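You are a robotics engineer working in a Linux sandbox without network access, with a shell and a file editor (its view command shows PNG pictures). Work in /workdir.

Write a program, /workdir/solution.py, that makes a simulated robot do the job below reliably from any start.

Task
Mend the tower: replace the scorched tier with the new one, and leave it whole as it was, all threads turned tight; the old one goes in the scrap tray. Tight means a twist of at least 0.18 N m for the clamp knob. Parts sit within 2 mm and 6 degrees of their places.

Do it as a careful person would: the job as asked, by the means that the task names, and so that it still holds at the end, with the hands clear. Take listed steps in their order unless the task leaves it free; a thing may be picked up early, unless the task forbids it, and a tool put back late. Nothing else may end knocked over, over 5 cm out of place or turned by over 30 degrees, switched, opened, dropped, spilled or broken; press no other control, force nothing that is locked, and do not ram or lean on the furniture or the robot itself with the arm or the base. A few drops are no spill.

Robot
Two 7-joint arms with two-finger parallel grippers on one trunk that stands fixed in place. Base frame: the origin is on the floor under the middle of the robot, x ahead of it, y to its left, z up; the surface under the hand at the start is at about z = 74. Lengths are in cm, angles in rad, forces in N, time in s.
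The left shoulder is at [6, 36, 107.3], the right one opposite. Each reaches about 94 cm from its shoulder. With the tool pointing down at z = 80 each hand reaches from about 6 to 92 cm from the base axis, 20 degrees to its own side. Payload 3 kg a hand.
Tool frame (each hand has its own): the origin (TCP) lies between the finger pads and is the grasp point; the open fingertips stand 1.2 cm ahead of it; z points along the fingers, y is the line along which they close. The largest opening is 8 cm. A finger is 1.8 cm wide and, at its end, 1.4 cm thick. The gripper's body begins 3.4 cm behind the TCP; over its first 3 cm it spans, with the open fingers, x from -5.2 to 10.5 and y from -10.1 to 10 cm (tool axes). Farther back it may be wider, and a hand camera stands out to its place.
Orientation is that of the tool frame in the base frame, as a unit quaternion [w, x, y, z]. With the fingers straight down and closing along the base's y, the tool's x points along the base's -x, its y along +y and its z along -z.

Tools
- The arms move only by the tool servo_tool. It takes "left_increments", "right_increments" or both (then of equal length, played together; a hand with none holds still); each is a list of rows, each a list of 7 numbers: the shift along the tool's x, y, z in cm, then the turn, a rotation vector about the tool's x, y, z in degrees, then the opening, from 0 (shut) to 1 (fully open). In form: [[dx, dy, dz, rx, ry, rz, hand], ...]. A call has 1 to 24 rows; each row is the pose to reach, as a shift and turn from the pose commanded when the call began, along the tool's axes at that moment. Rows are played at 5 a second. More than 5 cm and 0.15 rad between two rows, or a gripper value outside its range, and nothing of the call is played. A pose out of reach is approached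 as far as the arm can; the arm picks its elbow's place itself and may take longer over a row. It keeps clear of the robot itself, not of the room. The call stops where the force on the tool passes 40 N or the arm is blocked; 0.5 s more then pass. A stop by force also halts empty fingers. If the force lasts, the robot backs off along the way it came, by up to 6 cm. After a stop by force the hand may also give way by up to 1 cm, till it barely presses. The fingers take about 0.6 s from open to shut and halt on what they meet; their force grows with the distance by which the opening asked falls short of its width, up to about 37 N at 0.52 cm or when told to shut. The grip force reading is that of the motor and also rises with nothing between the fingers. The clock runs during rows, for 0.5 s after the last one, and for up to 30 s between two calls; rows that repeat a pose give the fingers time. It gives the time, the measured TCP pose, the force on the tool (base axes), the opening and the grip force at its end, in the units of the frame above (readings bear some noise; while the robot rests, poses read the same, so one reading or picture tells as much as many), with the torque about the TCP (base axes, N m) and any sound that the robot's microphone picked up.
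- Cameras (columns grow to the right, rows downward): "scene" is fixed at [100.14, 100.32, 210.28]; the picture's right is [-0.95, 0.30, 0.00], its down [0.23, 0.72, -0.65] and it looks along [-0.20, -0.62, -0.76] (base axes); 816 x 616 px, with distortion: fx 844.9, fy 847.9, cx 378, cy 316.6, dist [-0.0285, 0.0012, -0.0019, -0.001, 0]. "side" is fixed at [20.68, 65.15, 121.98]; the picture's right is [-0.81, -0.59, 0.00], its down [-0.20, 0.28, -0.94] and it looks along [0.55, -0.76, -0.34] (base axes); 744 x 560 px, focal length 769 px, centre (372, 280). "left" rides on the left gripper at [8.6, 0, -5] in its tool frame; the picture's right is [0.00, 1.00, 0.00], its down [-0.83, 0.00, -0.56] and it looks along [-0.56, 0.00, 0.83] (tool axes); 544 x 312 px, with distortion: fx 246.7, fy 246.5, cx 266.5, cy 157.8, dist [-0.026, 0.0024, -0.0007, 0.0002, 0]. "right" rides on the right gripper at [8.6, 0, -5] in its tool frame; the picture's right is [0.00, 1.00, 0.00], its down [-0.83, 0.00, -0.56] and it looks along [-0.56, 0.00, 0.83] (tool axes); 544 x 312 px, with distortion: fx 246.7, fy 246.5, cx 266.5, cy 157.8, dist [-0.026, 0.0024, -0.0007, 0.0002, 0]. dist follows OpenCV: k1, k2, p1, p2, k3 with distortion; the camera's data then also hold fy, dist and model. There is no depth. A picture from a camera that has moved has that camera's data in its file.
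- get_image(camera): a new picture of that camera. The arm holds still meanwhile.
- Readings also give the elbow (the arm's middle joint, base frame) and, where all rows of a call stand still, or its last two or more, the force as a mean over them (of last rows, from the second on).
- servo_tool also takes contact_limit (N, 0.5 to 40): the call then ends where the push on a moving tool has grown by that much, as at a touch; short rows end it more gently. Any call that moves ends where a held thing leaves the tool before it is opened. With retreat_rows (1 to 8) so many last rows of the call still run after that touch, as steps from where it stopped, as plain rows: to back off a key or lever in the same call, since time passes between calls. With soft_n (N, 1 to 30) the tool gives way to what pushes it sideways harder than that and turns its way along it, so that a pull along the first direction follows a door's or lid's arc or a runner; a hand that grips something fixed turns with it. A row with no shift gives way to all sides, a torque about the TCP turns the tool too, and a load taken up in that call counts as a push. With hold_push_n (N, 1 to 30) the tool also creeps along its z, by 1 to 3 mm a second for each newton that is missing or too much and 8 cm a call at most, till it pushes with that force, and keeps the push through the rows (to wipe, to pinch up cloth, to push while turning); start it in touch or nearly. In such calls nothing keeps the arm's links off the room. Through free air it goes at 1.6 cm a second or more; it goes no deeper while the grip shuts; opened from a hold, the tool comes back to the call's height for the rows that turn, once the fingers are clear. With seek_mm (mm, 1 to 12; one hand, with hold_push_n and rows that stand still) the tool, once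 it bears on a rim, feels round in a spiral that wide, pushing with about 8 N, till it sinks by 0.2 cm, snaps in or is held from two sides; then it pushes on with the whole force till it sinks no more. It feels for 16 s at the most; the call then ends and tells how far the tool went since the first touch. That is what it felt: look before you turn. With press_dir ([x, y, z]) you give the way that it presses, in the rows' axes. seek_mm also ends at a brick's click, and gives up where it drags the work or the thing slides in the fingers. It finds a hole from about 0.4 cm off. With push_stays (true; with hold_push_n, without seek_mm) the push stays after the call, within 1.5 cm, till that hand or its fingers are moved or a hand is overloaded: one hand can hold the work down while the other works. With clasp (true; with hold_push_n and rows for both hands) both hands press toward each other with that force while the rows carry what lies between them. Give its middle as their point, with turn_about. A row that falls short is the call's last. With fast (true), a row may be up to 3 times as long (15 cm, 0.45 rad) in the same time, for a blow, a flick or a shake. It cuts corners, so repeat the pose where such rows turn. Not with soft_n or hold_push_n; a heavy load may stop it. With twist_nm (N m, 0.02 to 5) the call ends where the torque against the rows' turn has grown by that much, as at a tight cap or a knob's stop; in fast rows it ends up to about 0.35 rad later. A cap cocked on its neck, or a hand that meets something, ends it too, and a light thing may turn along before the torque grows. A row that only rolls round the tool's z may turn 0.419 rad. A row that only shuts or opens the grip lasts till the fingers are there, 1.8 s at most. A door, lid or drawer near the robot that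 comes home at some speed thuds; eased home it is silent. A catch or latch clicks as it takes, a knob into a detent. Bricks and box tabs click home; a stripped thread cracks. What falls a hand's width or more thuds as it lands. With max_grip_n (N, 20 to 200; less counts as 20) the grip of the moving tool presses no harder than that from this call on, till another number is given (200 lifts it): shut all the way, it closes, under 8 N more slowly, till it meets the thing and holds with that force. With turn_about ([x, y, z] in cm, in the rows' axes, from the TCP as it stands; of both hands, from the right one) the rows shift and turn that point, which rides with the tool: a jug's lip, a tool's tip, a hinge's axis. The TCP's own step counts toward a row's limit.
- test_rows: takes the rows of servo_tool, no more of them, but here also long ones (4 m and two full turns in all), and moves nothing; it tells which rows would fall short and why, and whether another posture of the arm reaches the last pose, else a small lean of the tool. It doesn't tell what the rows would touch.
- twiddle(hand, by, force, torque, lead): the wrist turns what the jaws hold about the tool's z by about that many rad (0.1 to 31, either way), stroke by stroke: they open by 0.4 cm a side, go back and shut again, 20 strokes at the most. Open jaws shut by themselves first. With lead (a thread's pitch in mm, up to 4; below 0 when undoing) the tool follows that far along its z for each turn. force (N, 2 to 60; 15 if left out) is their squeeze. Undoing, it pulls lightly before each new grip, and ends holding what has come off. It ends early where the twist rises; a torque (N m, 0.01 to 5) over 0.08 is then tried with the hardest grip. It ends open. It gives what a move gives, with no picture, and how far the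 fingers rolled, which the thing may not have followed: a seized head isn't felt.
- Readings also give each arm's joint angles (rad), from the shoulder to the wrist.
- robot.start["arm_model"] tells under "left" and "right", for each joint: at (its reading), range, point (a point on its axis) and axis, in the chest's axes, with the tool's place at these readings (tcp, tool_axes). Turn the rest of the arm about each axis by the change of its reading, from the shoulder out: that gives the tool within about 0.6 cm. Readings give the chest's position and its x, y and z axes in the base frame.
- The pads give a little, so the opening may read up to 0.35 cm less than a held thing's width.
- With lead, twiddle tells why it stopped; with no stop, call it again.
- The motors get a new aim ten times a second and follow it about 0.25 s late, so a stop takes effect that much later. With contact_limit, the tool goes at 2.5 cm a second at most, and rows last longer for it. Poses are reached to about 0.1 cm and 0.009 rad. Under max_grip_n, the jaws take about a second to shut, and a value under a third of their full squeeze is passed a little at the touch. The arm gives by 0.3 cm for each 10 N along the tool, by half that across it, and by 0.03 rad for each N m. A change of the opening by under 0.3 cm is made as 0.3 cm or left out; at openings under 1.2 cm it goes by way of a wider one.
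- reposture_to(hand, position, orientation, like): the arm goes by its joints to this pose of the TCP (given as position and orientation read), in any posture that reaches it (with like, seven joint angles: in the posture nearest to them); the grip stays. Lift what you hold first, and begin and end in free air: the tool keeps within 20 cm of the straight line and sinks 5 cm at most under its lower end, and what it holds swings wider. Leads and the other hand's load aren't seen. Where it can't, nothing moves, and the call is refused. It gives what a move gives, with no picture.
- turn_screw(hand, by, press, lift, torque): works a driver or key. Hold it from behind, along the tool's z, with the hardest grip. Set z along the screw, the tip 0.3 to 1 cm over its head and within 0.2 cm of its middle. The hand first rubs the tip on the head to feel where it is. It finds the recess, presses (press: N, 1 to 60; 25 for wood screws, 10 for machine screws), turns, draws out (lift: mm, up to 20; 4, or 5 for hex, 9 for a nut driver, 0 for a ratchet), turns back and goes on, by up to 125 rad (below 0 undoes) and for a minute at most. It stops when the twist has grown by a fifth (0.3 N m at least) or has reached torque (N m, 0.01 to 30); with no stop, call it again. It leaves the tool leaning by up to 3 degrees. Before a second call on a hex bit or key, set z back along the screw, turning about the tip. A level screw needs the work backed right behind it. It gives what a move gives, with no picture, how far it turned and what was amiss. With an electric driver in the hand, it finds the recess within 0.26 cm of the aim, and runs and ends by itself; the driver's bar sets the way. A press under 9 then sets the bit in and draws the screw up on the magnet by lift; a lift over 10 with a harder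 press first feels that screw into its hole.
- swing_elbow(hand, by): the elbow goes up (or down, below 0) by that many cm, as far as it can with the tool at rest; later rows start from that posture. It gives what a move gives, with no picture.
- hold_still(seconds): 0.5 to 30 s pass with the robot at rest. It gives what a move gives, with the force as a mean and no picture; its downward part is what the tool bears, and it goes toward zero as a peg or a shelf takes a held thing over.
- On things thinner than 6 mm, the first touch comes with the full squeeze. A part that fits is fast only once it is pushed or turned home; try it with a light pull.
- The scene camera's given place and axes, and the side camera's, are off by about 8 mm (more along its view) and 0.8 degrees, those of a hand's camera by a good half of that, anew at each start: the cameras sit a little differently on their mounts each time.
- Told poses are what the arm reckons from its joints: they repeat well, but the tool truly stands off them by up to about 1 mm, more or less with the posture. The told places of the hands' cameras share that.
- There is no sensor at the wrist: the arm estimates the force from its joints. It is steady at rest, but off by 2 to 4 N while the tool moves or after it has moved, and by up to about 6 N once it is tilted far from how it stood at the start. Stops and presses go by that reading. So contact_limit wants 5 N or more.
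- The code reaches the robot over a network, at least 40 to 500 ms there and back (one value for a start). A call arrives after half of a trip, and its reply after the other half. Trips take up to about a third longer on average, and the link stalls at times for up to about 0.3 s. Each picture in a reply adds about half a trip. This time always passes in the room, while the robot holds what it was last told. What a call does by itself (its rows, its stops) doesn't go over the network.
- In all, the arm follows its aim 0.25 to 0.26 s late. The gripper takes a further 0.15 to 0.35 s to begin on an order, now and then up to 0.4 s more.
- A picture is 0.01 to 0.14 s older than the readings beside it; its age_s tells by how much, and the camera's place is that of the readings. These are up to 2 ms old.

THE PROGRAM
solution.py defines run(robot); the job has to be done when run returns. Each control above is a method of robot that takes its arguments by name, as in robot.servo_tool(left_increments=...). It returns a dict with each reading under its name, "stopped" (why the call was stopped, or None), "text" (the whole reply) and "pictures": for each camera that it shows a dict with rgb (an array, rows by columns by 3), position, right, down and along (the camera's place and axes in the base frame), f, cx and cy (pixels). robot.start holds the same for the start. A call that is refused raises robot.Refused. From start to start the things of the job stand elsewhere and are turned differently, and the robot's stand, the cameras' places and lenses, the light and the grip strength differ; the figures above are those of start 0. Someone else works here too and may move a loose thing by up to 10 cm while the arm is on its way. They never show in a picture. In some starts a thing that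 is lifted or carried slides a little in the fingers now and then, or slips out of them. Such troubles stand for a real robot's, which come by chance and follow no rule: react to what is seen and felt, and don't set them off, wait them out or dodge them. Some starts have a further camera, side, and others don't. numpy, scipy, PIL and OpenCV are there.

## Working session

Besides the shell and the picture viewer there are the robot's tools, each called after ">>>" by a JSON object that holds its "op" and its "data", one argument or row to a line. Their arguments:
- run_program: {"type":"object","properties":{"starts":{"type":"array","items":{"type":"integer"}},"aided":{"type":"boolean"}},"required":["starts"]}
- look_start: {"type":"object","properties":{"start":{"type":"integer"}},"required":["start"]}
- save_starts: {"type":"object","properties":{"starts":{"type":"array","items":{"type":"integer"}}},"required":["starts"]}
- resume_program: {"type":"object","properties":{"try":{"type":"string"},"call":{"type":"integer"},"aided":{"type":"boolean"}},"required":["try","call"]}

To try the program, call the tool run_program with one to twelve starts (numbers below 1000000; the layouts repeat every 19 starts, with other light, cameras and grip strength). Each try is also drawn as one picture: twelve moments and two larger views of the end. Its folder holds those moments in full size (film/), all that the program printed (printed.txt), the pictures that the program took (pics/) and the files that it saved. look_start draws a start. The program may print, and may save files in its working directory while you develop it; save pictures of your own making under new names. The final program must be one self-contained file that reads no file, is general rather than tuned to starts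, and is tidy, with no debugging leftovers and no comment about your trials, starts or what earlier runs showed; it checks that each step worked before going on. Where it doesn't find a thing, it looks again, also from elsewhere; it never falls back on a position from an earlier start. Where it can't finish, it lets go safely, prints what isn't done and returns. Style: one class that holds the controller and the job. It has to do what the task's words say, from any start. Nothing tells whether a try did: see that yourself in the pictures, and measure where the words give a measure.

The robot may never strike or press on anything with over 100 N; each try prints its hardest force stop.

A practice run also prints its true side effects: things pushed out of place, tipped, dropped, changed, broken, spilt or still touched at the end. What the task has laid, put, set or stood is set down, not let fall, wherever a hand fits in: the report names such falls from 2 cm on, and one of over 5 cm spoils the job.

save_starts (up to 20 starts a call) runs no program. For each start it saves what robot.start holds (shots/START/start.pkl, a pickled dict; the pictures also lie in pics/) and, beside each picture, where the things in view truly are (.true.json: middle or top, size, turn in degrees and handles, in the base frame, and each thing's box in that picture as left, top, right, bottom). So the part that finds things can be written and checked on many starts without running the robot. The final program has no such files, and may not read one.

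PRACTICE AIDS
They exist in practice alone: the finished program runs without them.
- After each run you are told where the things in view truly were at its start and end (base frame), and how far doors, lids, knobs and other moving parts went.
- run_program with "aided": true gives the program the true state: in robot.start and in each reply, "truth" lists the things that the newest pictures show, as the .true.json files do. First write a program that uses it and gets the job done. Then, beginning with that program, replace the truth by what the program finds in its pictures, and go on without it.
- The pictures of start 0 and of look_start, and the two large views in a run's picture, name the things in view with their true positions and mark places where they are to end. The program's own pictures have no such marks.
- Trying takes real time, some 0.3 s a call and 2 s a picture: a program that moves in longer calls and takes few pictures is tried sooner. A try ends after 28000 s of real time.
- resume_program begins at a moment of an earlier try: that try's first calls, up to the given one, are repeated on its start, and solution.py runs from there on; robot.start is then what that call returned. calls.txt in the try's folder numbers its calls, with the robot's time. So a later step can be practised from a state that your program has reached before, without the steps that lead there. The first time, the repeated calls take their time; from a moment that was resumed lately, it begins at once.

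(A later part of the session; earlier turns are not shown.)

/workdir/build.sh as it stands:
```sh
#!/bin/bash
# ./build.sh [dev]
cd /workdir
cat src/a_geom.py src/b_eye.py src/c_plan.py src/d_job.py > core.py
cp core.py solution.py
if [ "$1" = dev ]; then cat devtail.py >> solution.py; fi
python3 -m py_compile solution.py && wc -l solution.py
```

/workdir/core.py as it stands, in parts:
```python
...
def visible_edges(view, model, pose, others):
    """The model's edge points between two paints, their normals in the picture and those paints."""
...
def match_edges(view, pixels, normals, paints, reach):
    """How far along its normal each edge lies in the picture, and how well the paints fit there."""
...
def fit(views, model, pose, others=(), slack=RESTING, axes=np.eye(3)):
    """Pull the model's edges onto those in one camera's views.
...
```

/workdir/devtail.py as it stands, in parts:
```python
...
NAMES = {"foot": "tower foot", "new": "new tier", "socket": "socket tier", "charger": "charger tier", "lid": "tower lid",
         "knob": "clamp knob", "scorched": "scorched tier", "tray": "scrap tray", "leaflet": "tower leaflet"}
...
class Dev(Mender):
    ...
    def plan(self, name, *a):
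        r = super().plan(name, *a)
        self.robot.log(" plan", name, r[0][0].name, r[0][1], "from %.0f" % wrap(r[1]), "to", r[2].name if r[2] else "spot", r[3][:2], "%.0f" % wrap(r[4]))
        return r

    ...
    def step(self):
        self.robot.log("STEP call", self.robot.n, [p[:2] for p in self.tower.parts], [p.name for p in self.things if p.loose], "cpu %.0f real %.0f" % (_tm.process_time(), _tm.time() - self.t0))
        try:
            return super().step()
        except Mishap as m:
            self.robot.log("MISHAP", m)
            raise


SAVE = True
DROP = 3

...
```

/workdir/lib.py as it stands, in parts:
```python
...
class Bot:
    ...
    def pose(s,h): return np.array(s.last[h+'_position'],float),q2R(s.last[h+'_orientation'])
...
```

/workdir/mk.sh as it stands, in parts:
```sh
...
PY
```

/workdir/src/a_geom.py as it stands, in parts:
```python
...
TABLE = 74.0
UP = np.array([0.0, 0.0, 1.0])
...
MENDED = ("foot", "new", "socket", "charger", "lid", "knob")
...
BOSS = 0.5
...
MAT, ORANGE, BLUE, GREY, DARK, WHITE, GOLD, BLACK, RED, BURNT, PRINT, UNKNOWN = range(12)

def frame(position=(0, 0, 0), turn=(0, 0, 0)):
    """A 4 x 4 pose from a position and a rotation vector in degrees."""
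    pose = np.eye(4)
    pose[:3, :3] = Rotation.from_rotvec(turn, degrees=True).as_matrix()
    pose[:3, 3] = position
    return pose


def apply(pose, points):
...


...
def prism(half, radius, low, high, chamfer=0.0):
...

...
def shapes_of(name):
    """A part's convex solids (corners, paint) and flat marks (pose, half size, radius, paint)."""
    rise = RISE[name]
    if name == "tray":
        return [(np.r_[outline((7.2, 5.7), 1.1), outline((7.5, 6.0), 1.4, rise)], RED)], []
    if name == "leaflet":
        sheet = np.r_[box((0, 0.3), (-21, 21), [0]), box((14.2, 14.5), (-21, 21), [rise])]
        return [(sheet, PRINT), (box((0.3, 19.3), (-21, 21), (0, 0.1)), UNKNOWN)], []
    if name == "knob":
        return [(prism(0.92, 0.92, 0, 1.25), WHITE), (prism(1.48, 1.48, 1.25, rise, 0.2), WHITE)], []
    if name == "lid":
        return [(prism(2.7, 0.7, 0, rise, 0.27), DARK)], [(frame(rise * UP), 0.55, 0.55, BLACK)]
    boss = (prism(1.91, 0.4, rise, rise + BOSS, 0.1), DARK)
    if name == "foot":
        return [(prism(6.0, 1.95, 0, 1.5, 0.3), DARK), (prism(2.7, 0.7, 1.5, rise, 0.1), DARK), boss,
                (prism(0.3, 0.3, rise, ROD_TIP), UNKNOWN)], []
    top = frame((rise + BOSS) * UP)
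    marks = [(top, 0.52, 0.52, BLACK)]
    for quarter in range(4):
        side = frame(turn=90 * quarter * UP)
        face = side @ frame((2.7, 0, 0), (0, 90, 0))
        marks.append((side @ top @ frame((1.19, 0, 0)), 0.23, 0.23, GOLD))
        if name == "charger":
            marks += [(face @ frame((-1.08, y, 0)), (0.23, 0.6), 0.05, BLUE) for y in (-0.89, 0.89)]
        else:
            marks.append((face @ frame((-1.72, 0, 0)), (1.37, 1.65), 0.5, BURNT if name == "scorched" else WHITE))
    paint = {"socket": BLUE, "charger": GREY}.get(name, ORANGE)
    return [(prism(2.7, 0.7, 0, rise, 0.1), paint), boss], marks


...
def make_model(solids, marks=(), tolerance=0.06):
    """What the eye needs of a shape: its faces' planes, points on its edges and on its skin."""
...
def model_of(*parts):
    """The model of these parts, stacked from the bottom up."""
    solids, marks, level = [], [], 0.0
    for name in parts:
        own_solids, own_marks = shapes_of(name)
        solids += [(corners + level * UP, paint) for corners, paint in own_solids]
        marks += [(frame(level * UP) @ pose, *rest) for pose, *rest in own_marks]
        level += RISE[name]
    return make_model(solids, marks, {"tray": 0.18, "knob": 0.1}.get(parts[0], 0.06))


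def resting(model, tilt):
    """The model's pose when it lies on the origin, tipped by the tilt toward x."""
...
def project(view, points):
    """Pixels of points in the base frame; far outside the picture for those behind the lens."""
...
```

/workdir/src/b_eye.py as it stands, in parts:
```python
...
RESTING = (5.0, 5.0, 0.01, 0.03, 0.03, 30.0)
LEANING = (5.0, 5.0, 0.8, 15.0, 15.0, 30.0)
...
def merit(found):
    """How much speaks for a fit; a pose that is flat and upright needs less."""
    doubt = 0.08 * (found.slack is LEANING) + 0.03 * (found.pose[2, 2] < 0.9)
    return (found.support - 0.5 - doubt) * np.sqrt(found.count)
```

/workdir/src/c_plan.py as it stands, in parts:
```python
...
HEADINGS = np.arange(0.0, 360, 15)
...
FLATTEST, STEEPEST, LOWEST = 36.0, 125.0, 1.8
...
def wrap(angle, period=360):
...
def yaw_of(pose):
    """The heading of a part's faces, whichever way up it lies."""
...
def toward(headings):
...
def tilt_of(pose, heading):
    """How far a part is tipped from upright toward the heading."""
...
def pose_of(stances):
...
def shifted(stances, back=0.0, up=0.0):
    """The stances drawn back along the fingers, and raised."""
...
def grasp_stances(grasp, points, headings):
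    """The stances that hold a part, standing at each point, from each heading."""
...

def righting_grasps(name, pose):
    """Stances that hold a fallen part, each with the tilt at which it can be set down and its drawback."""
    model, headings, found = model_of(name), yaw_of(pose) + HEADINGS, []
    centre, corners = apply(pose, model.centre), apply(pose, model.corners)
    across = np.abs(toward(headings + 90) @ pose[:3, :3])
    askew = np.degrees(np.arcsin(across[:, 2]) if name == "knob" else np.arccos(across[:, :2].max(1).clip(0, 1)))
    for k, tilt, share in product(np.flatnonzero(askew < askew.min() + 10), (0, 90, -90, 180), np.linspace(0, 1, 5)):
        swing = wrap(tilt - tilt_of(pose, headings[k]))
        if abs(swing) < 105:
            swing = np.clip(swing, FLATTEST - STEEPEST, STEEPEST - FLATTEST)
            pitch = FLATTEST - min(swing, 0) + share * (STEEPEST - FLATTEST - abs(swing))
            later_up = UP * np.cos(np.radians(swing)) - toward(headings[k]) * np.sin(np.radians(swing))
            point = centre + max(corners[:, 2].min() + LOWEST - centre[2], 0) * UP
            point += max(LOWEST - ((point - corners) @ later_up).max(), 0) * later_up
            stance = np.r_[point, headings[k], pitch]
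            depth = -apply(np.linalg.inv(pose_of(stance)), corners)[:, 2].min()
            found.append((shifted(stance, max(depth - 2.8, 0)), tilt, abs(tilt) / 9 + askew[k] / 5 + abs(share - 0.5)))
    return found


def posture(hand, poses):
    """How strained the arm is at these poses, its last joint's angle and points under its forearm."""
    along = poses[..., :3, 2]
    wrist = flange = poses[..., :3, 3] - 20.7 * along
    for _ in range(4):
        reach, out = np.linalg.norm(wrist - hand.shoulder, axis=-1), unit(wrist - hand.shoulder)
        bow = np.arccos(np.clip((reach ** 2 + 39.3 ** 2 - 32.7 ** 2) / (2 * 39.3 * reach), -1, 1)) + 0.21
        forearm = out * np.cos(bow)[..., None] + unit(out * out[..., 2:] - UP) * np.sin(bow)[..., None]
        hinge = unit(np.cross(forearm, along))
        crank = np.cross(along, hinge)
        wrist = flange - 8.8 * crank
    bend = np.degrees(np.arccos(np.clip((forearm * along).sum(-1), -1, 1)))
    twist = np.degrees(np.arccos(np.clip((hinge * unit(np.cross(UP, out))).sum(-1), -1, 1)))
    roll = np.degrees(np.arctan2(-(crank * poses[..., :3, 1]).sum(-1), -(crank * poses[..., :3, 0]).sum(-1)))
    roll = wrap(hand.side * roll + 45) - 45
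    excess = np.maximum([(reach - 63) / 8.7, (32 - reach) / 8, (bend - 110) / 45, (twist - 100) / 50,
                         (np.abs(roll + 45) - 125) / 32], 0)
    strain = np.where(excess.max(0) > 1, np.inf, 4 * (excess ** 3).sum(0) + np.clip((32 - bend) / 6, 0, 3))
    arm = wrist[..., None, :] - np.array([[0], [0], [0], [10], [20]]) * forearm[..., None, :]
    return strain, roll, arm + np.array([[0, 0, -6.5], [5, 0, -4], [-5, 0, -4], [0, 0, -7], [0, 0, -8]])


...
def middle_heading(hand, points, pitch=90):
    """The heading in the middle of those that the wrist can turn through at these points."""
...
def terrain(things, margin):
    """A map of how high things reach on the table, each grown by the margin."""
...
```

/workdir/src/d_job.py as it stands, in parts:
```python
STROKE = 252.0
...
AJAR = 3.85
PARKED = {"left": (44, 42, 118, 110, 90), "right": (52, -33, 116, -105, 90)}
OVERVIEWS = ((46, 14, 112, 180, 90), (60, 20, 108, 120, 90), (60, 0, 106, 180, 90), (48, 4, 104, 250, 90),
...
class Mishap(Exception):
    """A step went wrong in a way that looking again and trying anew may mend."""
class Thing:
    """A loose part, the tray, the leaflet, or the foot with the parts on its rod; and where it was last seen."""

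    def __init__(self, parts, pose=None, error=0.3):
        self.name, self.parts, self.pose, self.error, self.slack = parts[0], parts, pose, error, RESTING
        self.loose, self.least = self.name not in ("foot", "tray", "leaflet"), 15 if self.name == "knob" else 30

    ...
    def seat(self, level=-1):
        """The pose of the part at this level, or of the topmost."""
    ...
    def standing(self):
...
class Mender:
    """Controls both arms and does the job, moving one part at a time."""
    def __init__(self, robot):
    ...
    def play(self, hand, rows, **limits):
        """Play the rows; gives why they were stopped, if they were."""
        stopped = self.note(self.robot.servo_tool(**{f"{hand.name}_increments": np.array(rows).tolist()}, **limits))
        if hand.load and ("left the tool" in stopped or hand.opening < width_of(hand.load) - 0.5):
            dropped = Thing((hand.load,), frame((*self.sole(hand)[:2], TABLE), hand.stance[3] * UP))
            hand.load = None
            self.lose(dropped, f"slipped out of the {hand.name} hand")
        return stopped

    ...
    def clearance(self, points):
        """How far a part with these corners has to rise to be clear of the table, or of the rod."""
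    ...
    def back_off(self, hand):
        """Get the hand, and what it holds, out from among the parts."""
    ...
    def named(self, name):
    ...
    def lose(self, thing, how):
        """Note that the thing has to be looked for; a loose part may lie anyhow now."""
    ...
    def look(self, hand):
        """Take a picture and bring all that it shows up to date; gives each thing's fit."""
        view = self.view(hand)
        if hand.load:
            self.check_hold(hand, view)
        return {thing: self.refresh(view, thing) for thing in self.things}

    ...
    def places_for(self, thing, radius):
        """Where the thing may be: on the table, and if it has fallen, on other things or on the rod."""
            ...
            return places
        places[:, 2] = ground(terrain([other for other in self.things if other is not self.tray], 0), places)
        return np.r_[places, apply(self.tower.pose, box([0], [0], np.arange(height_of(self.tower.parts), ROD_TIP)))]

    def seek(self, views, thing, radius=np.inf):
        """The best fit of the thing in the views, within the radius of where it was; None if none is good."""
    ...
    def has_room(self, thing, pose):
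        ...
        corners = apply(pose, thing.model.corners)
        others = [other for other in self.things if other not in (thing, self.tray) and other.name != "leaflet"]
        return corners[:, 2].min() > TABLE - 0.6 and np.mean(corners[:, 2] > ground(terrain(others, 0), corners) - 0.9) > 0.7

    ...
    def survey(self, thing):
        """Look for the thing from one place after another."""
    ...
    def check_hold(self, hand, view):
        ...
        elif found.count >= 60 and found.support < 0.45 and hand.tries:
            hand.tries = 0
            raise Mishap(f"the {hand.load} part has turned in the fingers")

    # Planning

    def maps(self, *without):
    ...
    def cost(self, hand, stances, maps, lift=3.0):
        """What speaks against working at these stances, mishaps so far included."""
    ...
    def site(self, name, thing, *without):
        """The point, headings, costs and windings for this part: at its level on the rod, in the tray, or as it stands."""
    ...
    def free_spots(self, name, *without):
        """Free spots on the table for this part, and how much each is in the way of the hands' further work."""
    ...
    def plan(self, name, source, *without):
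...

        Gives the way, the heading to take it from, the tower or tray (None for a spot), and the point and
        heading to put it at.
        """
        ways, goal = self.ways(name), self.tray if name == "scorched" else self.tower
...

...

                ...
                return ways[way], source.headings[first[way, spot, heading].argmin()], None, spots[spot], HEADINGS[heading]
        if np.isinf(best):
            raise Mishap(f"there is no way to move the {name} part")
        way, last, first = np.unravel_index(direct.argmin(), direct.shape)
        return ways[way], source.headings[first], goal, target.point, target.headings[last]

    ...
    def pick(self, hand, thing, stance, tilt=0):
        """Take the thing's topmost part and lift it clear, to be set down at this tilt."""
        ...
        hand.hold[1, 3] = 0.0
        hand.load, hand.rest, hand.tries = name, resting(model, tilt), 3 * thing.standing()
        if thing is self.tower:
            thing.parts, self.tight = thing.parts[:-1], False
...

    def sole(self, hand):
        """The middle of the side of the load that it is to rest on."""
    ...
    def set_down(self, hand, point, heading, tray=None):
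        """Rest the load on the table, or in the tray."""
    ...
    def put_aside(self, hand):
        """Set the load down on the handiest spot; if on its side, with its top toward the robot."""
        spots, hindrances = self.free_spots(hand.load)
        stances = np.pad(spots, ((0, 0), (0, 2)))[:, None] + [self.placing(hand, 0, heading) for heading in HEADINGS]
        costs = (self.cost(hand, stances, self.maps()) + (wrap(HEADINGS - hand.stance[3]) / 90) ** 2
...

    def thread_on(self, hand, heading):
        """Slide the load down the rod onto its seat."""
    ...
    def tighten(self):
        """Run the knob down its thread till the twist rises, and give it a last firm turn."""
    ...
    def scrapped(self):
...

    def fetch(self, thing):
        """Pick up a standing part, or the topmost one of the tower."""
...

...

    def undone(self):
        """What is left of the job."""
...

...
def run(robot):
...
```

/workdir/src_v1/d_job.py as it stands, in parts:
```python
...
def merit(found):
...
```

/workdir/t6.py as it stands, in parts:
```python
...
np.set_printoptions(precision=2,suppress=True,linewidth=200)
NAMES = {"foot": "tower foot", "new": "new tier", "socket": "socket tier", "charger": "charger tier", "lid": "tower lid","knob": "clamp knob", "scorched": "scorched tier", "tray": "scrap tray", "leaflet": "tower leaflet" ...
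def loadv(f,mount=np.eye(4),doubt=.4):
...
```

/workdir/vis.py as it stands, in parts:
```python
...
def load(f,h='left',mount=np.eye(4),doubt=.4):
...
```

```bash
cd /workdir && python3 - <<'E'
s=open('src/a_geom.py').read()
s=s.replace('''        return [(prism(2.7, 0.7, 0, rise, 0.27), DARK)], [(frame(rise * UP), 0.55, 0.55, BLACK)]
''','''        rim = prism(2.7, 0.7, 0, 0.6)
        walls = [(rim[rim @ way > 1.99], DARK) for way in np.r_[np.eye(3)[:2], -np.eye(3)[:2]]]
        holes = [(frame(rise * UP), 0.55, 0.55, BLACK), (frame(0.6 * UP, (180, 0, 0)), 0.4, 0.4, BLACK)]
        return [(prism(2.7, 0.7, 0.6, rise, 0.27), DARK), *walls], holes
''')
open('src/a_geom.py','w').write(s)

s=open('src/b_eye.py').read()
s=s.replace('''    doubt = 0.08 * (found.slack is LEANING) + 0.03 * (found.pose[2, 2] < 0.9)
''','''    upright = found.pose[2, 2]
    doubt = (found.slack is LEANING) * (0.2 if upright > 0.995 else 0.08) + 0.03 * (upright < 0.9)
''')
open('src/b_eye.py','w').write(s)

s=open('src/c_plan.py').read()
a=s.index("def righting_grasps");b=s.index("def posture(")
s=s[:a]+'''def righting_grasps(name, pose):
    """Stances that hold a part however it lies, each with the tilt at which it can be set down and its drawback."""
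    model, headings, found = model_of(name), yaw_of(pose) + HEADINGS, []
    centre, corners = apply(pose, model.centre), apply(pose, model.corners)
    across = np.abs(toward(headings + 90) @ pose[:3, :3])
    askew = np.degrees(np.arcsin(across[:, 2]) if name == "knob" else np.arccos(across[:, :2].max(1).clip(0, 1)))
    levels = np.maximum((centre[2], corners[:, 2].max() - 0.8), corners[:, 2].min() + LOWEST)
    for k, tilt, share, level in product(np.flatnonzero(askew < askew.min() + 10), (0, 90, -90, 180),
                                         np.linspace(0, 1, 5), levels):
        swing = wrap(tilt - tilt_of(pose, headings[k]))
        if abs(swing) < 105:
            swing = np.clip(swing, FLATTEST - STEEPEST, STEEPEST - FLATTEST)
            pitch = FLATTEST - min(swing, 0) + share * (STEEPEST - FLATTEST - abs(swing))
            later_up = UP * np.cos(np.radians(swing)) - toward(headings[k]) * np.sin(np.radians(swing))
            point = np.r_[centre[:2], level]
            point += max(LOWEST - ((point - corners) @ later_up).max(), 0) * later_up
            stance = np.r_[point, headings[k], pitch]
            depth = -apply(np.linalg.inv(pose_of(stance)), corners)[:, 2].min()
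            drawback = abs(tilt) / 9 + askew[k] / 5 + abs(share - 0.5) + level - levels[0]
            found.append((shifted(stance, max(depth - 2.8, 0)), tilt, drawback))
    return found


'''+s[b:]
open('src/c_plan.py','w').write(s)

s=open('src/d_job.py').read()
def rep(a,b,n=1):
    global s
    assert s.count(a)==n,(a,s.count(a))
    s=s.replace(a,b)
rep('"right": (52, -33, 116, -105, 90)','"right": (42, -33, 122, -105, 90)')
rep('''    def __init__(self, parts, pose=None, error=0.3):
        self.name, self.parts, self.pose, self.error, self.slack = parts[0], parts, pose, error, RESTING
''','''    def __init__(self, parts, pose=None, dropped=False):
        self.name, self.parts, self.pose, self.dropped = parts[0], parts, pose, dropped
        self.error, self.slack = 0.3, RESTING
''')
rep('''            dropped = Thing((hand.load,), frame((*self.sole(hand)[:2], TABLE), hand.stance[3] * UP))
            hand.load = None
            self.lose(dropped, f"slipped out of the {hand.name} hand")''','''            thing = Thing((hand.load,), frame((*self.sole(hand)[:2], TABLE), hand.stance[3] * UP), dropped=True)
            hand.load = None
            self.lose(thing, f"slipped out of the {hand.name} hand")''')
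rep('''terrain([other for other in self.things if other is not self.tray], 0)''','''terrain(self.things, 0)''')
rep('''        others = [other for other in self.things if other not in (thing, self.tray) and other.name != "leaflet"]
''','''        others = [other for other in self.things if other is not thing and other.name not in ("tray", "leaflet")]
''')
rep('''heading to put it at.
''','''heading to put it at; or nothing, where there is no way.
''')
rep('''        if np.isinf(best):
            raise Mishap(f"there is no way to move the {name} part")
''','''        if np.isinf(best):
            return None
''')
rep('''        hand.load, hand.rest, hand.tries = name, resting(model, tilt), 3 * thing.standing()
''','''        hand.load, hand.rest = name, resting(model, tilt)
''')
rep('''            hand.tries = 0
            raise Mishap(f"the {hand.load} part does not go down the rod")
''','''            name = hand.load
            self.put_aside(hand)
            self.lose(self.named(name), "does not go down the rod")
''')
rep('''        spots, hindrances = self.free_spots(hand.load)
''','''        hand.tries = 0
        self.back_off(hand)
        spots, hindrances = self.free_spots(hand.load)
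''')
a=s.index("    def fetch(self");b=s.index("    def undone(")
s=s[:a]+'''    def astray(self, thing):
        """Whether the thing has to be picked up and set down properly."""
        return thing.dropped if thing.name == "scorched" and self.scrapped() else not thing.standing()

    def fetch(self, thing):
        """Pick up a standing part, or the topmost one of the tower; or else what is in the way."""
        name, without = thing.parts[-1], [thing] if thing.loose else []
        source = self.site(name, thing)
        if not (plan := self.plan(name, source, *without)):
            return self.tidy(thing if np.isinf(source.costs.min()) else self.tray if name == "scorched" else self.tower)
        (hand, grasp), heading, *_ = plan
        if name == "knob" and thing is self.tower:
            heading = middle_heading(hand, source.point) - STROKE / 2
        hand.grasp, hand.tries = grasp, 2
        self.pick(hand, thing, grasp_stances(grasp, thing.seat()[None, :3, 3], np.array([heading]))[0, 0])

    def tidy(self, hindered):
        """Pick up this thing, or the loose part nearest to it that can be had, to stand it somewhere handier."""
        hindered.dropped = False
        gaps = {thing: np.linalg.norm(thing.centre() - hindered.centre()) for thing in self.things if thing.loose}
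        for thing in sorted((thing for thing in gaps if gaps[thing] < 22), key=gaps.get):
            stances, tilts, drawbacks = map(np.array, zip(*righting_grasps(thing.name, thing.pose)))
            lift = self.clearance(apply(thing.pose, thing.model.corners))
            costs = drawbacks + [self.cost(hand, stances, self.maps(thing), lift) for hand in self.hands]
            hand, best = np.unravel_index(costs.argmin(), costs.shape)
            if np.isfinite(costs.min()):
                self.hands[hand].tries = 0
                return self.pick(self.hands[hand], thing, stances[best], tilts[best])
        self.lose(hindered, "is out of the hands' reach")

    def deliver(self, hand):
        """Bring what the hand holds to where it belongs, or to a spot on the way there."""
        point, ways, plan = self.sole(hand), self.ways(hand.load), None
        if hand.tries:
            middle = middle_heading(hand, point, hand.grasp[0])
            costs = [[0 if other is hand and grasp == hand.grasp else np.inf] for other, grasp in ways]
            windings = np.full((len(ways), 1), wrap(hand.stance[3] - middle) + wrap(middle - 180))
            plan = self.plan(hand.load, SimpleNamespace(point=point, headings=hand.stance[3:4], costs=np.array(costs),
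                                                        windings=windings))
        if not plan:
            return self.put_aside(hand)
        hand.tries -= 1
        _, _, goal, point, heading = plan
        if goal is self.tower:
            self.thread_on(hand, heading)
        else:
            self.set_down(hand, point, heading, goal)

    def step(self):
        """Do the next thing that the job needs."""
        for hand in self.hands:
            self.back_off(hand)
        parts, laden = self.tower.parts, [hand for hand in self.hands if hand.load]
        if self.missing:
            self.survey(self.missing[0])
        elif laden:
            self.deliver(laden[0])
        elif astray := [thing for thing in self.things if self.astray(thing)]:
            self.tidy(astray[0])
        elif parts != MENDED[:len(parts)]:
            self.fetch(self.tower)
        elif not self.scrapped():
            self.fetch(self.named("scorched"))
        elif parts != MENDED:
            self.fetch(self.named(MENDED[len(parts)]))
        else:
            self.tighten()

'''+s[b:]
rep('''        if hand.load:
            hand.tries = 0
            self.put_aside(hand)''','''        if hand.load:
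            self.put_aside(hand)''')
open('src/d_job.py','w').write(s)
E
grep -n "tries" src/d_job.py
```

```text
155:        entries = np.array([shifted(stance, back) for back in (10.5, 8.0, 6.0, 4.5)])
156:        return entries[np.argmin(posture(hand, pose_of(entries))[0].clip(0, 9) + (0, 1.5, 3, 4.5))]
374:        elif found.count >= 60 and found.support < 0.45 and hand.tries:
375:            hand.tries = 0
533:        if self.lower(hand, point[2]) > (0.45 if hand.tries else 1.6):
543:        hand.tries = 0
676:        hand.grasp, hand.tries = grasp, 2
689:                self.hands[hand].tries = 0
696:        if hand.tries:
704:        hand.tries -= 1
```

```bash
cd /workdir && python3 - <<'E'
s=open('src/d_job.py').read()
s=s.replace("hand.grasp, hand.tries = grasp, 2","hand.grasp, hand.tries = grasp, 3").replace("        if hand.tries:\n            middle","        if hand.tries > 1:\n            middle")
open('src/d_job.py','w').write(s)
s=open('devtail.py').read()
s=s.replace('''        self.robot.log(" plan", name, r[0]''','''        if not r:
            return self.robot.log(" plan", name, "NO WAY")
        self.robot.log(" plan", name, r[0]''')
s=s.replace('''        try:
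            return super().step()''','''        self.count = getattr(self, "count", 0) + 1
        if self.count > 60 or self.robot.t > 1300:
            raise RuntimeError("too long")
        try:
            return super().step()''')
open('devtail.py','w').write(s)
E
./build.sh dev
cat > sk.py <<'E'
"""offline seek: sk.py run name v1 v2 .. (the scene as believed in the last view)"""
from t6 import *
import time
def mender(p):
    m=Mender.__new__(Mender);m.things=[];m.missing=[]
    for L,key in((m.things,'piles'),(m.missing,'missing')):
        for q in p[key]:
            t=Thing(q['parts'],q['pose']);t.error=q['error'];t.slack=LEANING if q['slack']==LEANING else RESTING;L.append(t)
    m.tower,m.tray=[next(t for t in m.things+m.missing if t.name==n) for n in('foot','tray')]
    return m
def test(run,name,vs):
    ps=[pickle.load(open('runs/%s/v%03d.pkl'%(run,v),'rb')) for v in vs]
    views=[loadv('runs/%s/v%03d.pkl'%(run,v),p['mount'],p['doubt']) for v,p in zip(vs,ps)]
    m=mender(ps[-1]);t=next(t for t in m.things+m.missing if t.name==name);m.things=[o for o in m.things if o is not t];t.slack=LEANING
    tr=ps[-1]['truth'][NAMES[name]];t.pose=frame([*tr['centre'][:2],74])
    log=[];f0=fit
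    def spy(*a):
        r=f0(*a);log.append(r);return r
    m.seek.__func__.__globals__['fit']=spy;t0=time.time();f=m.seek(views,t);m.seek.__func__.__globals__['fit']=f0
    def d(f): return 't%d%s n%d s%.2f m%.1f d%.1f'%(np.degrees(np.arccos(np.clip(f.pose[2,2],-1,1))),'L'*(f.slack is LEANING),f.count,f.support,merit(f),np.linalg.norm(apply(f.pose,t.model.centre)-tr['centre']))
    o=[]
    for g in sorted(log,key=merit,reverse=True):
        if not any(abs(g.pose[2,2]-h.pose[2,2])<.05 and g.slack is h.slack for h in o): o.append(g)
    print(run[4:],name,vs,'true',tr['tilt'],'->',d(f) if f else None,'|',[d(g) for g in o[:4]],'%.0fs'%(time.time()-t0),flush=True)
if __name__=='__main__':
    for a in eval(sys.argv[1]): test(*a)
E
python3 sk.py "[('024_start45','lid',[15,16,17]),('024_start47','lid',[18,19,20]),('024_start52','lid',[28,29,30]),('024_start44','lid',[17,18,19]),('024_start45','lid',[81,82]),('024_start45','lid',[39]),('024_start45','lid',[44]),('024_start45','lid',[33,34,35]),('024_start45','lid',[32]),('024_start43','socket',[52,53,54]),('024_start43','socket',[58,59,60]),('024_start48','scorched',[39,40,41]),('024_start54','scorched',[45,46,47]),('024_start52','knob',[9,10,11]),('024_start49','new',[50,51,52])]"
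```

```text
1653 solution.py
start45 lid [15, 16, 17] true 19 -> t17L n217 s0.80 m3.3 d0.2 | ['t17L n217 s0.80 m3.3 d0.2', 't160L n327 s0.67 m1.1 d0.2', 't179 n258 s0.53 m0.1 d0.9', 't0 n176 s0.49 m-0.1 d0.9'] 12s
start47 lid [18, 19, 20] true 19 -> t19L n199 s0.78 m2.9 d0.2 | ['t19L n199 s0.78 m2.9 d0.2', 't0 n168 s0.53 m0.4 d0.9', 't170L n242 s0.58 m-0.5 d0.5', 't179 n207 s0.43 m-1.4 d0.9'] 11s
start52 lid [28, 29, 30] true 0 -> t0 n234 s0.73 m3.5 d0.1 | ['t0 n234 s0.73 m3.5 d0.1', 't3L n232 s0.81 m1.6 d0.1', 't173L n306 s0.65 m0.7 d0.4', 't179 n341 s0.51 m-0.4 d0.1'] 10s
start44 lid [17, 18, 19] true 0 -> t0 n234 s0.70 m3.0 d0.2 | ['t6L n225 s0.82 m3.6 d0.3', 't0 n234 s0.70 m3.0 d0.2', 't172L n308 s0.64 m0.6 d0.3', 't179 n344 s0.46 m-1.3 d0.2'] 8s
start45 lid [81, 82] true 179 -> t0 n190 s0.89 m5.4 d0.1 | ['t0 n190 s0.89 m5.4 d0.1', 't179L n268 s0.86 m4.1 d0.3', 't179 n268 s0.69 m2.6 d0.1', 't0L n190 s0.89 m2.6 d0.1'] 4s
start45 lid [39] true 179 -> t0 n109 s0.82 m3.3 d0.2 | ['t0 n109 s0.82 m3.3 d0.2', 't179L n139 s0.82 m2.5 d0.3', 't15L n52 s0.90 m2.3 d25.1', 't179 n142 s0.69 m1.9 d0.2'] 2s
start45 lid [44] true 179 -> t0 n85 s0.93 m4.0 d0.1 | ['t0 n85 s0.93 m4.0 d0.1', 't179 n116 s0.86 m3.6 d0.2', 't179L n115 s0.90 m3.2 d0.4', 't0L n86 s0.94 m2.2 d0.2'] 2s
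start45 lid [33, 34, 35] true 90 -> t90 n285 s0.75 m3.7 d0.2 | ['t90 n285 s0.75 m3.7 d0.2', 't89L n378 s0.79 m3.4 d0.3', 't0 n0 s0.00 m-0.0 d25.1', 't0L n0 s0.00 m-0.0 d25.1'] 8s
start45 lid [32] true 90 -> None | ['t0 n0 s0.00 m-0.0 d25.1', 't0L n0 s0.00 m-0.0 d25.1', 't179 n93 s0.41 m-1.2 d17.1', 't90 n65 s0.35 m-1.4 d25.2'] 2s
start43 socket [52, 53, 54] true 90 -> t89 n242 s0.81 m4.4 d0.5 | ['t89 n242 s0.81 m4.4 d0.5', 't89L n235 s0.82 m3.2 d0.6', 't179 n141 s0.45 m-1.0 d36.2', 't166L n66 s0.48 m-1.0 d36.9'] 12s
start43 socket [58, 59, 60] true 90 -> t90 n405 s0.91 m7.6 d0.1 | ['t90 n405 s0.91 m7.6 d0.1', 't90L n387 s0.93 m6.3 d0.1', 't177L n252 s0.37 m-3.8 d0.8', 't179 n250 s0.28 m-4.0 d0.8'] 12s
start48 scorched [39, 40, 41] true 0 -> t0 n413 s0.93 m8.8 d0.2 | ['t0 n413 s0.93 m8.8 d0.2', 't0L n417 s0.94 m4.9 d0.2', 't179 n179 s0.31 m-3.0 d4.6', 't171L n196 s0.34 m-3.8 d3.2'] 12s
start54 scorched [45, 46, 47] true 0 -> t0 n349 s0.88 m7.1 d0.4 | ['t0 n349 s0.88 m7.1 d0.4', 't0L n366 s0.87 m3.3 d0.1', 't175L n199 s0.42 m-2.7 d1.7', 't159L n195 s0.37 m-3.3 d3.1'] 12s
start52 knob [9, 10, 11] true 180 -> t179 n111 s0.90 m3.9 d0.1 | ['t179 n111 s0.90 m3.9 d0.1', 't178L n112 s0.91 m3.2 d0.2', 't5L n111 s0.88 m1.9 d1.1', 't0 n7 s1.00 m1.3 d30.8'] 6s
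start49 new [50, 51, 52] true 19 -> t18L n486 s0.95 m8.2 d0.1 | ['t18L n486 s0.95 m8.2 d0.1', 't161L n262 s0.96 m5.7 d0.6', 't179 n96 s0.53 m0.0 d29.1', 't89 n132 s0.45 m-0.9 d28.7'] 12s
```

```bash
cd /workdir && cat > ov.py <<'E'
"""overlay of a model at its true pose (fitted), cropped"""
from t6 import *
def ov(f,name,tilt=0,slack=RESTING):
    p=pickle.load(open(f,'rb'));v=loadv(f,p['mount'],p['doubt']);t=p['truth'][NAMES[name]];m=model_of(name)
    q=[q for q in p['piles']+p['missing'] if q['name']==name][0];c=np.array(t['centre'])
    T=frame([*c[:2],74],(t['yaw'])*UP)@resting(m,tilt);sc=[(model_of(*o['parts']),o['pose']) for o in p['piles'] if o['name']!=name]
    r=fit([v],m,T,sc,slack);v.pose=v.pose@r.mount;T=r.pose
    px=project(v,c);rr=4.6*247/np.linalg.norm(c-v.pose[:3,3]);k=160/rr
    im=cv2.warpAffine((255*(p['rgb'][...,::-1]/255)**.7).astype('uint8'),np.array([[1/k,0,px[0]-rr],[0,1/k,px[1]-rr]]),(320,320),flags=cv2.INTER_CUBIC|cv2.WARP_INVERSE_MAP)
    P,N,pa=visible_edges(v,m,T,sc);q=project(v,apply(T,P));d,w=match_edges(v,q,N,pa,2)
    for a,dd,ww in zip(q,d,w): cv2.circle(im,tuple(int(x) for x in (a-px+rr)*k*16),24,(0,255,0) if abs(dd)<1 and ww>.15 else (0,0,255) if ww>.15 else (255,0,255),-1,cv2.LINE_AA,4)
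    cv2.putText(im,'%s %s n%d s%.2f'%(f.split('/')[1][-2:],f[-7:-4],r.count,r.support),(3,14),0,.5,(0,255,255),1);return im
if __name__=='__main__':
    ims=[ov('runs/%s/v%03d.pkl'%a[:2],*a[2:]) for a in eval(sys.argv[1])]
    while len(ims)%4: ims.append(0*ims[0])
    cv2.imwrite('v/a.png',np.vstack([np.hstack(ims[i:i+4]) for i in range(0,len(ims),4)]))
E
python3 ov.py "[('024_start45',v,'lid',180) for v in (81,82,39,44)]+[('024_start52',v,'lid') for v in (28,29,30)]+[('024_start44',v,'lid') for v in (17,18,19)]+[('024_start47',67,'lid'),('024_start49',79,'lid')]"
```

```text
(no output)
```

View /workdir/v/a.png

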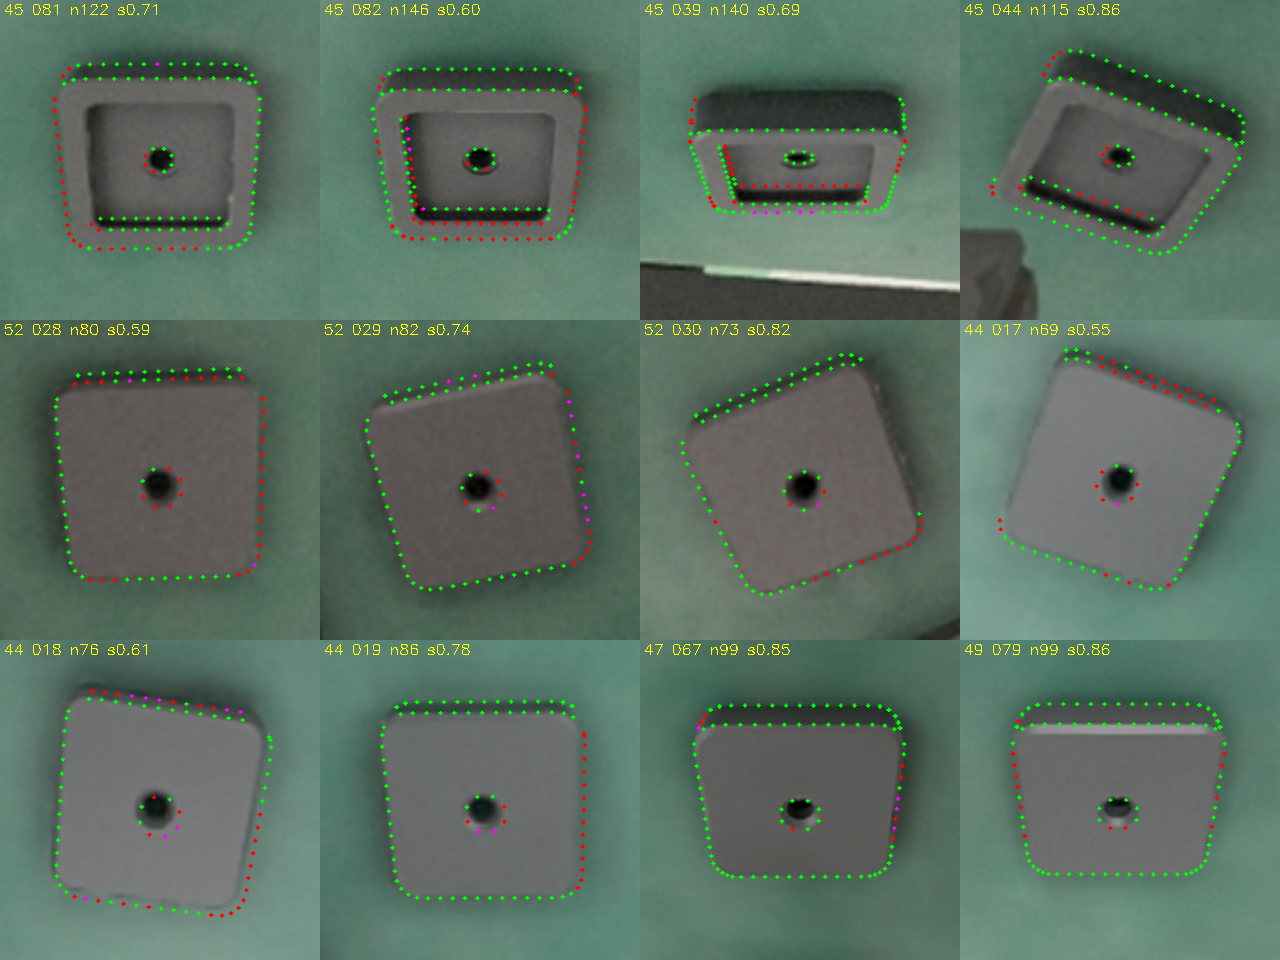

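```bash
cd /workdir && cat > dl.py <<'E'
from t6 import *
import random
random.seed(1);V=[]
fs=sorted(glob.glob('runs/02[34]_*/v*.pkl'));random.shuffle(fs);cnt={0:0,180:0}
for f in fs:
    p=pickle.load(open(f,'rb'));t=p['truth'].get('tower lid')
    if not t or p['doubt']>.1 or p['load']==('lid',) or t['centre'][2]>74.8 or 2<t['tilt']<177: continue
    k=180*(t['tilt']>90)
    if cnt[k]>=(36 if k==0 else 10) or np.linalg.norm(np.subtract(t['centre'],p['position']))>27: continue
    v=loadv(f,p['mount'],p['doubt']);sc=[(model_of(*o['parts']),o['pose']) for o in p['piles'] if o['name']!='lid']
    r=fit([v],model_of('lid'),frame([*t['centre'][:2],74],t['yaw']*UP)@resting(model_of('lid'),k),sc)
    if r.count>65 and r.support>.4: V.append((v,sc,t,k));cnt[k]+=1
    if sum(cnt.values())==46: break
def mk(half,rad,h,ch,inner,dep,hole,hole2):
    rim=prism(half,rad,0,dep);W=[]
    for way in np.r_[np.eye(3)[:2],-np.eye(3)[:2]]:
        w=rim[rim@way>half-rad-.01];w=w+np.maximum(inner-w@way,0)[:,None]*way if inner>half-rad else np.r_[w,w[w@way<half-rad+.01]-(half-rad-inner)*way];W.append((w,DARK))
    return make_model([(prism(half,rad,dep,h,ch),DARK),*W],[(frame(h*UP),hole,hole,BLACK),(frame(dep*UP,(180,0,0)),hole2,hole2,BLACK)])
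def score(x):
    m=mk(*x);S={0:[],180:[]};E=[]
    for v,sc,t,k in V:
        r=fit([v],m,frame([*t['centre'][:2],74],t['yaw']*UP)@resting(m,k),sc);S[k].append(r.support);E.append(np.linalg.norm(apply(r.pose,m.centre)[:2]-t['centre'][:2]))
    return np.mean(S[0]),np.mean(S[180]),np.mean(E)
x=np.array([2.7,.7,1.3,.27,2.0,.6,.55,.4]);best=score(x);print(cnt,best,flush=True)
for rnd in range(2):
  for i,st in enumerate([.03,.1,.05,.08,.04,.07,.07,.06]):
    for sg in(-1,1):
        ok=False
        while True:
            y=x.copy();y[i]+=sg*st;s=score(y)
            if s[0]+.4*s[1]>best[0]+.4*best[1]+.002: x,best,ok=y,s,True
            else: break
        if ok: break
  print(x,np.round(best,3),flush=True)
E
timeout 570 python3 dl.py
```

```text
{0: 36, 180: 10} (np.float64(0.8379862510615371), np.float64(0.7502581100669192), np.float64(0.14411079564433713))
[2.67 0.7  1.3  0.27 2.   0.53 0.55 0.34] [0.86 0.92 0.13]
[2.67 0.7  1.3  0.27 1.96 0.53 0.55 0.34] [0.86 0.93 0.13]
```

```bash
cd /workdir && python3 - <<'E'
s=open('src/a_geom.py').read()
s=s.replace("rim = prism(2.7, 0.7, 0, 0.6)","rim = prism(2.67, 0.7, 0, BOSS)").replace("> 1.99], DARK","> 1.96], DARK").replace("frame(0.6 * UP, (180, 0, 0)), 0.4, 0.4","frame(BOSS * UP, (180, 0, 0)), 0.34, 0.34").replace("prism(2.7, 0.7, 0.6, rise, 0.27)","prism(2.67, 0.7, BOSS, rise, 0.27)")
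s=s.replace('{"tray": 0.18, "knob": 0.1}','{"tray": 0.18, "knob": 0.1, "lid": 0.1}')
open('src/a_geom.py','w').write(s)
E
./build.sh dev
python3 sk.py "[('024_start45','lid',[15,16,17]),('024_start47','lid',[18,19,20]),('024_start52','lid',[28,29,30]),('024_start44','lid',[17,18,19]),('024_start45','lid',[81,82]),('024_start45','lid',[39]),('024_start45','lid',[44]),('024_start45','lid',[33,34,35]),('024_start47','lid',[67]),('024_start49','lid',[79])]"
```

```text
1653 solution.py
start45 lid [15, 16, 17] true 19 -> t18L n214 s0.82 m3.5 d0.2 | ['t18L n214 s0.82 m3.5 d0.2', 't161L n304 s0.77 m2.8 d0.2', 't179 n206 s0.57 m0.6 d0.9', 't0 n166 s0.51 m0.2 d0.9'] 12s
start47 lid [18, 19, 20] true 19 -> t20L n192 s0.74 m2.2 d0.1 | ['t20L n192 s0.74 m2.2 d0.1', 't8L n148 s0.75 m2.1 d0.2', 't160L n245 s0.74 m2.0 d0.3', 't0 n153 s0.50 m-0.0 d13.8'] 11s
start52 lid [28, 29, 30] true 0 -> t0 n236 s0.83 m5.1 d0.1 | ['t0 n236 s0.83 m5.1 d0.1', 't179 n263 s0.73 m3.2 d0.1', 't174L n276 s0.78 m2.7 d0.3', 't5L n227 s0.85 m2.3 d0.0'] 10s
start44 lid [17, 18, 19] true 0 -> t0 n232 s0.76 m3.9 d0.2 | ['t0 n232 s0.76 m3.9 d0.2', 't7L n254 s0.78 m3.2 d0.2', 't179 n264 s0.70 m2.8 d0.2', 't174L n292 s0.67 m1.0 d0.3'] 9s
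start45 lid [81, 82] true 179 -> t179 n255 s0.95 m6.7 d0.1 | ['t179 n255 s0.95 m6.7 d0.1', 't0 n184 s0.93 m5.8 d0.1', 't179L n255 s0.96 m5.7 d0.2', 't0L n184 s0.92 m3.0 d0.1'] 4s
start45 lid [39] true 179 -> t179 n121 s0.89 m4.0 d0.2 | ['t179 n121 s0.89 m4.0 d0.2', 't179L n121 s0.92 m3.4 d0.2', 't0 n106 s0.78 m2.9 d0.1', 't1L n102 s0.85 m1.5 d0.0'] 2s
start45 lid [44] true 179 -> t179 n113 s0.93 m4.2 d0.2 | ['t179 n113 s0.93 m4.2 d0.2', 't0 n83 s0.93 m3.9 d0.1', 't179L n113 s0.96 m3.8 d0.2', 't0L n85 s0.93 m2.1 d0.0'] 2s
start45 lid [33, 34, 35] true 90 -> t89 n372 s0.84 m6.1 d0.1 | ['t89 n372 s0.84 m6.1 d0.1', 't89L n373 s0.87 m5.1 d0.2', 't0 n0 s0.00 m-0.0 d25.1', 't0L n0 s0.00 m-0.0 d25.1'] 8s
start47 lid [67] true 0 -> t0 n95 s0.99 m4.8 d0.1 | ['t0 n95 s0.99 m4.8 d0.1', 't0L n96 s0.93 m2.2 d0.1', 't179 n130 s0.66 m1.5 d0.2', 't178L n140 s0.67 m0.7 d0.2'] 1s
start49 lid [79] true 0 -> t0 n95 s1.00 m4.9 d0.2 | ['t0 n95 s1.00 m4.9 d0.2', 't0L n95 s0.93 m2.2 d0.3', 't179 n141 s0.63 m1.2 d0.3', 't179L n131 s0.69 m0.9 d0.2'] 1s
```

```bash
cd /workdir && sed -i 's/^DROP = 3/DROP = 0/' devtail.py && ./build.sh dev && (./mk.sh "*range(19)" 1 jmsdt > mk_a.txt 2>&1; echo done)
```

```text
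1653 solution.py
Still running in the background as job /tmp/bash_jobs.1000/8b897a424e13 (pid 6146).
```

```bash
cd /workdir && sed -E "s/\([0-9]+, '\((slide|seek [0-9.]+)\)'\),? ?//g; s/ part slipped out of the (left|right) hand\./ slip/g; s/The tower is mended. \| //; s/[(']//g; s/\)//g" mk_a.txt | cut -c1-420
```

```text
0 1 OK  [94, moved new, 220, moved charger, 313, slip charger, ] charger part has been moved. | charger slip | robot 492 s, real 76 s, calls 268 | 
1 1 OK  [85, slip knob, 85, lies tilt 180, 141, set down askew knob 20, 198, set down askew knob 24, 274, slip socket, 274, lies tilt 90, 392, moved lid, 461, moved knob, ] knob slip | socket slip | robot 690 s, real 91 s, calls 357 | 
2 1 OK  [109, HIT table left, 139, moved knob, 211, slip scorched, 211, lies tilt 0, 385, slip knob, 385, lies tilt 0, ] scorched slip | knob slip | robot 558 s, real 90 s, calls 291 | 
3 1 OK  [115, moved tray, 153, slip charger, 263, slip scorched, 263, lies tilt 0, ] charger slip | scorched slip | robot 581 s, real 92 s, calls 310 | 
4 1 OK  [107, slip lid, 107, lies tilt 0, 133, moved foot, 200, moved knob, 285, slip new, 285, lies tilt 180, ] lid slip | foot part is no longer where it was. | new slip | knob part does not go down the rod. | robot 741 s, real 106 s, calls 381 | 
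5 1 OK  [84, slip knob, 84, lies tilt 65, 257, moved charger, 305, moved foot, ] knob slip | robot 627 s, real 69 s, calls 294 | 
6 1 OK  [193, moved charger, 310, slip charger, 310, lies tilt 180, 407, slip charger, 407, lies tilt 0, 444, moved foot, ] charger slip | foot part is no longer where it was. | robot 656 s, real 100 s, calls 364 | 
7 1 OK  [130, slip charger, 161, slip charger, 161, lies tilt 179, 396, moved charger, ] charger slip | robot 612 s, real 94 s, calls 329 | 
8 1 OK  [106, moved knob, 168, moved charger, 313, slip charger, 313, lies tilt 90, 372, slip charger, 372, lies tilt 89, 373, HIT charger by right hand, ] charger slip | left hand did not get where it was going. | charger slip | robot 619 s, real 100 s, calls 335 | 
9 1 OK  [153, slip charger, 339, moved knob, 359, moved foot, 437, slip knob, 437, lies tilt 65, 495, set down askew knob 23] charger slip | knob slip | robot 654 s, real 93 s, calls 362 | 
10 1 FAIL [95, moved foot, 152, slip charger, 302, moved socket, 336, slip socket, 336, lies tilt 180, ] foot part has been moved. | charger slip | socket slip | Traceback most recent call last: | File "<string>", line 167, in run | File "<string>", line 1474, in work | File "<string>", line 1456, in attempt | File "<string>", line 150, in step | RuntimeError: too long |  | robot 679 s, real 120 s, calls 500
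11 1 FAIL [93, moved new, 148, slip charger, 148, lies tilt 180, 318, slip charger, 318, lies tilt 90, ] charger slip | charger slip | Traceback most recent call last: | File "<string>", line 167, in run | File "<string>", line 1474, in work | File "<string>", line 1456, in attempt | File "<string>", line 150, in step | RuntimeError: too long |  | robot 603 s, real 106 s, calls 489
12 1 OK  [115, moved tray, 344, slip lid, 344, lies tilt 180, 399, HIT table left, 425, HIT table left, ] lid slip | robot 599 s, real 88 s, calls 335 | 
13 1 OK  [139, slip charger, 139, lies tilt 90, 168, slip charger, 168, lies tilt 0, 212, moved knob, 359, moved foot] charger slip | robot 492 s, real 88 s, calls 271 | 
14 1 OK  [8, moved new, 287, moved lid, 287, slip new, 287, lies tilt 90, 478, slip charger, 478, lies tilt 90, 517, HIT table right, ] new slip | charger slip | robot 722 s, real 97 s, calls 390 | 
15 1 OK  [127, slip charger, 127, lies tilt 90, 183, slip charger, 183, lies tilt 0, 411, moved foot] charger slip | charger slip | robot 539 s, real 87 s, calls 284 | 
16 1 OK  [86, moved foot, 86, slip knob, 86, lies tilt 0, 213, slip socket, 213, lies tilt 90, ] knob slip | foot part is no longer where it was. | socket slip | robot 597 s, real 102 s, calls 305 | 
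17 1 OK  [220, slip scorched, 220, lies tilt 0, 275, moved new, 373, moved foot, 373, slip lid, 373, lies tilt 0, ] scorched slip | new part has been moved. | lid slip | robot 613 s, real 103 s, calls 346 | 
18 1 OK  [350, slip charger, 350, lies tilt 0, 401, moved lid, ] charger slip | lid part has been moved. | robot 564 s, real 78 s, calls 292 | 
```

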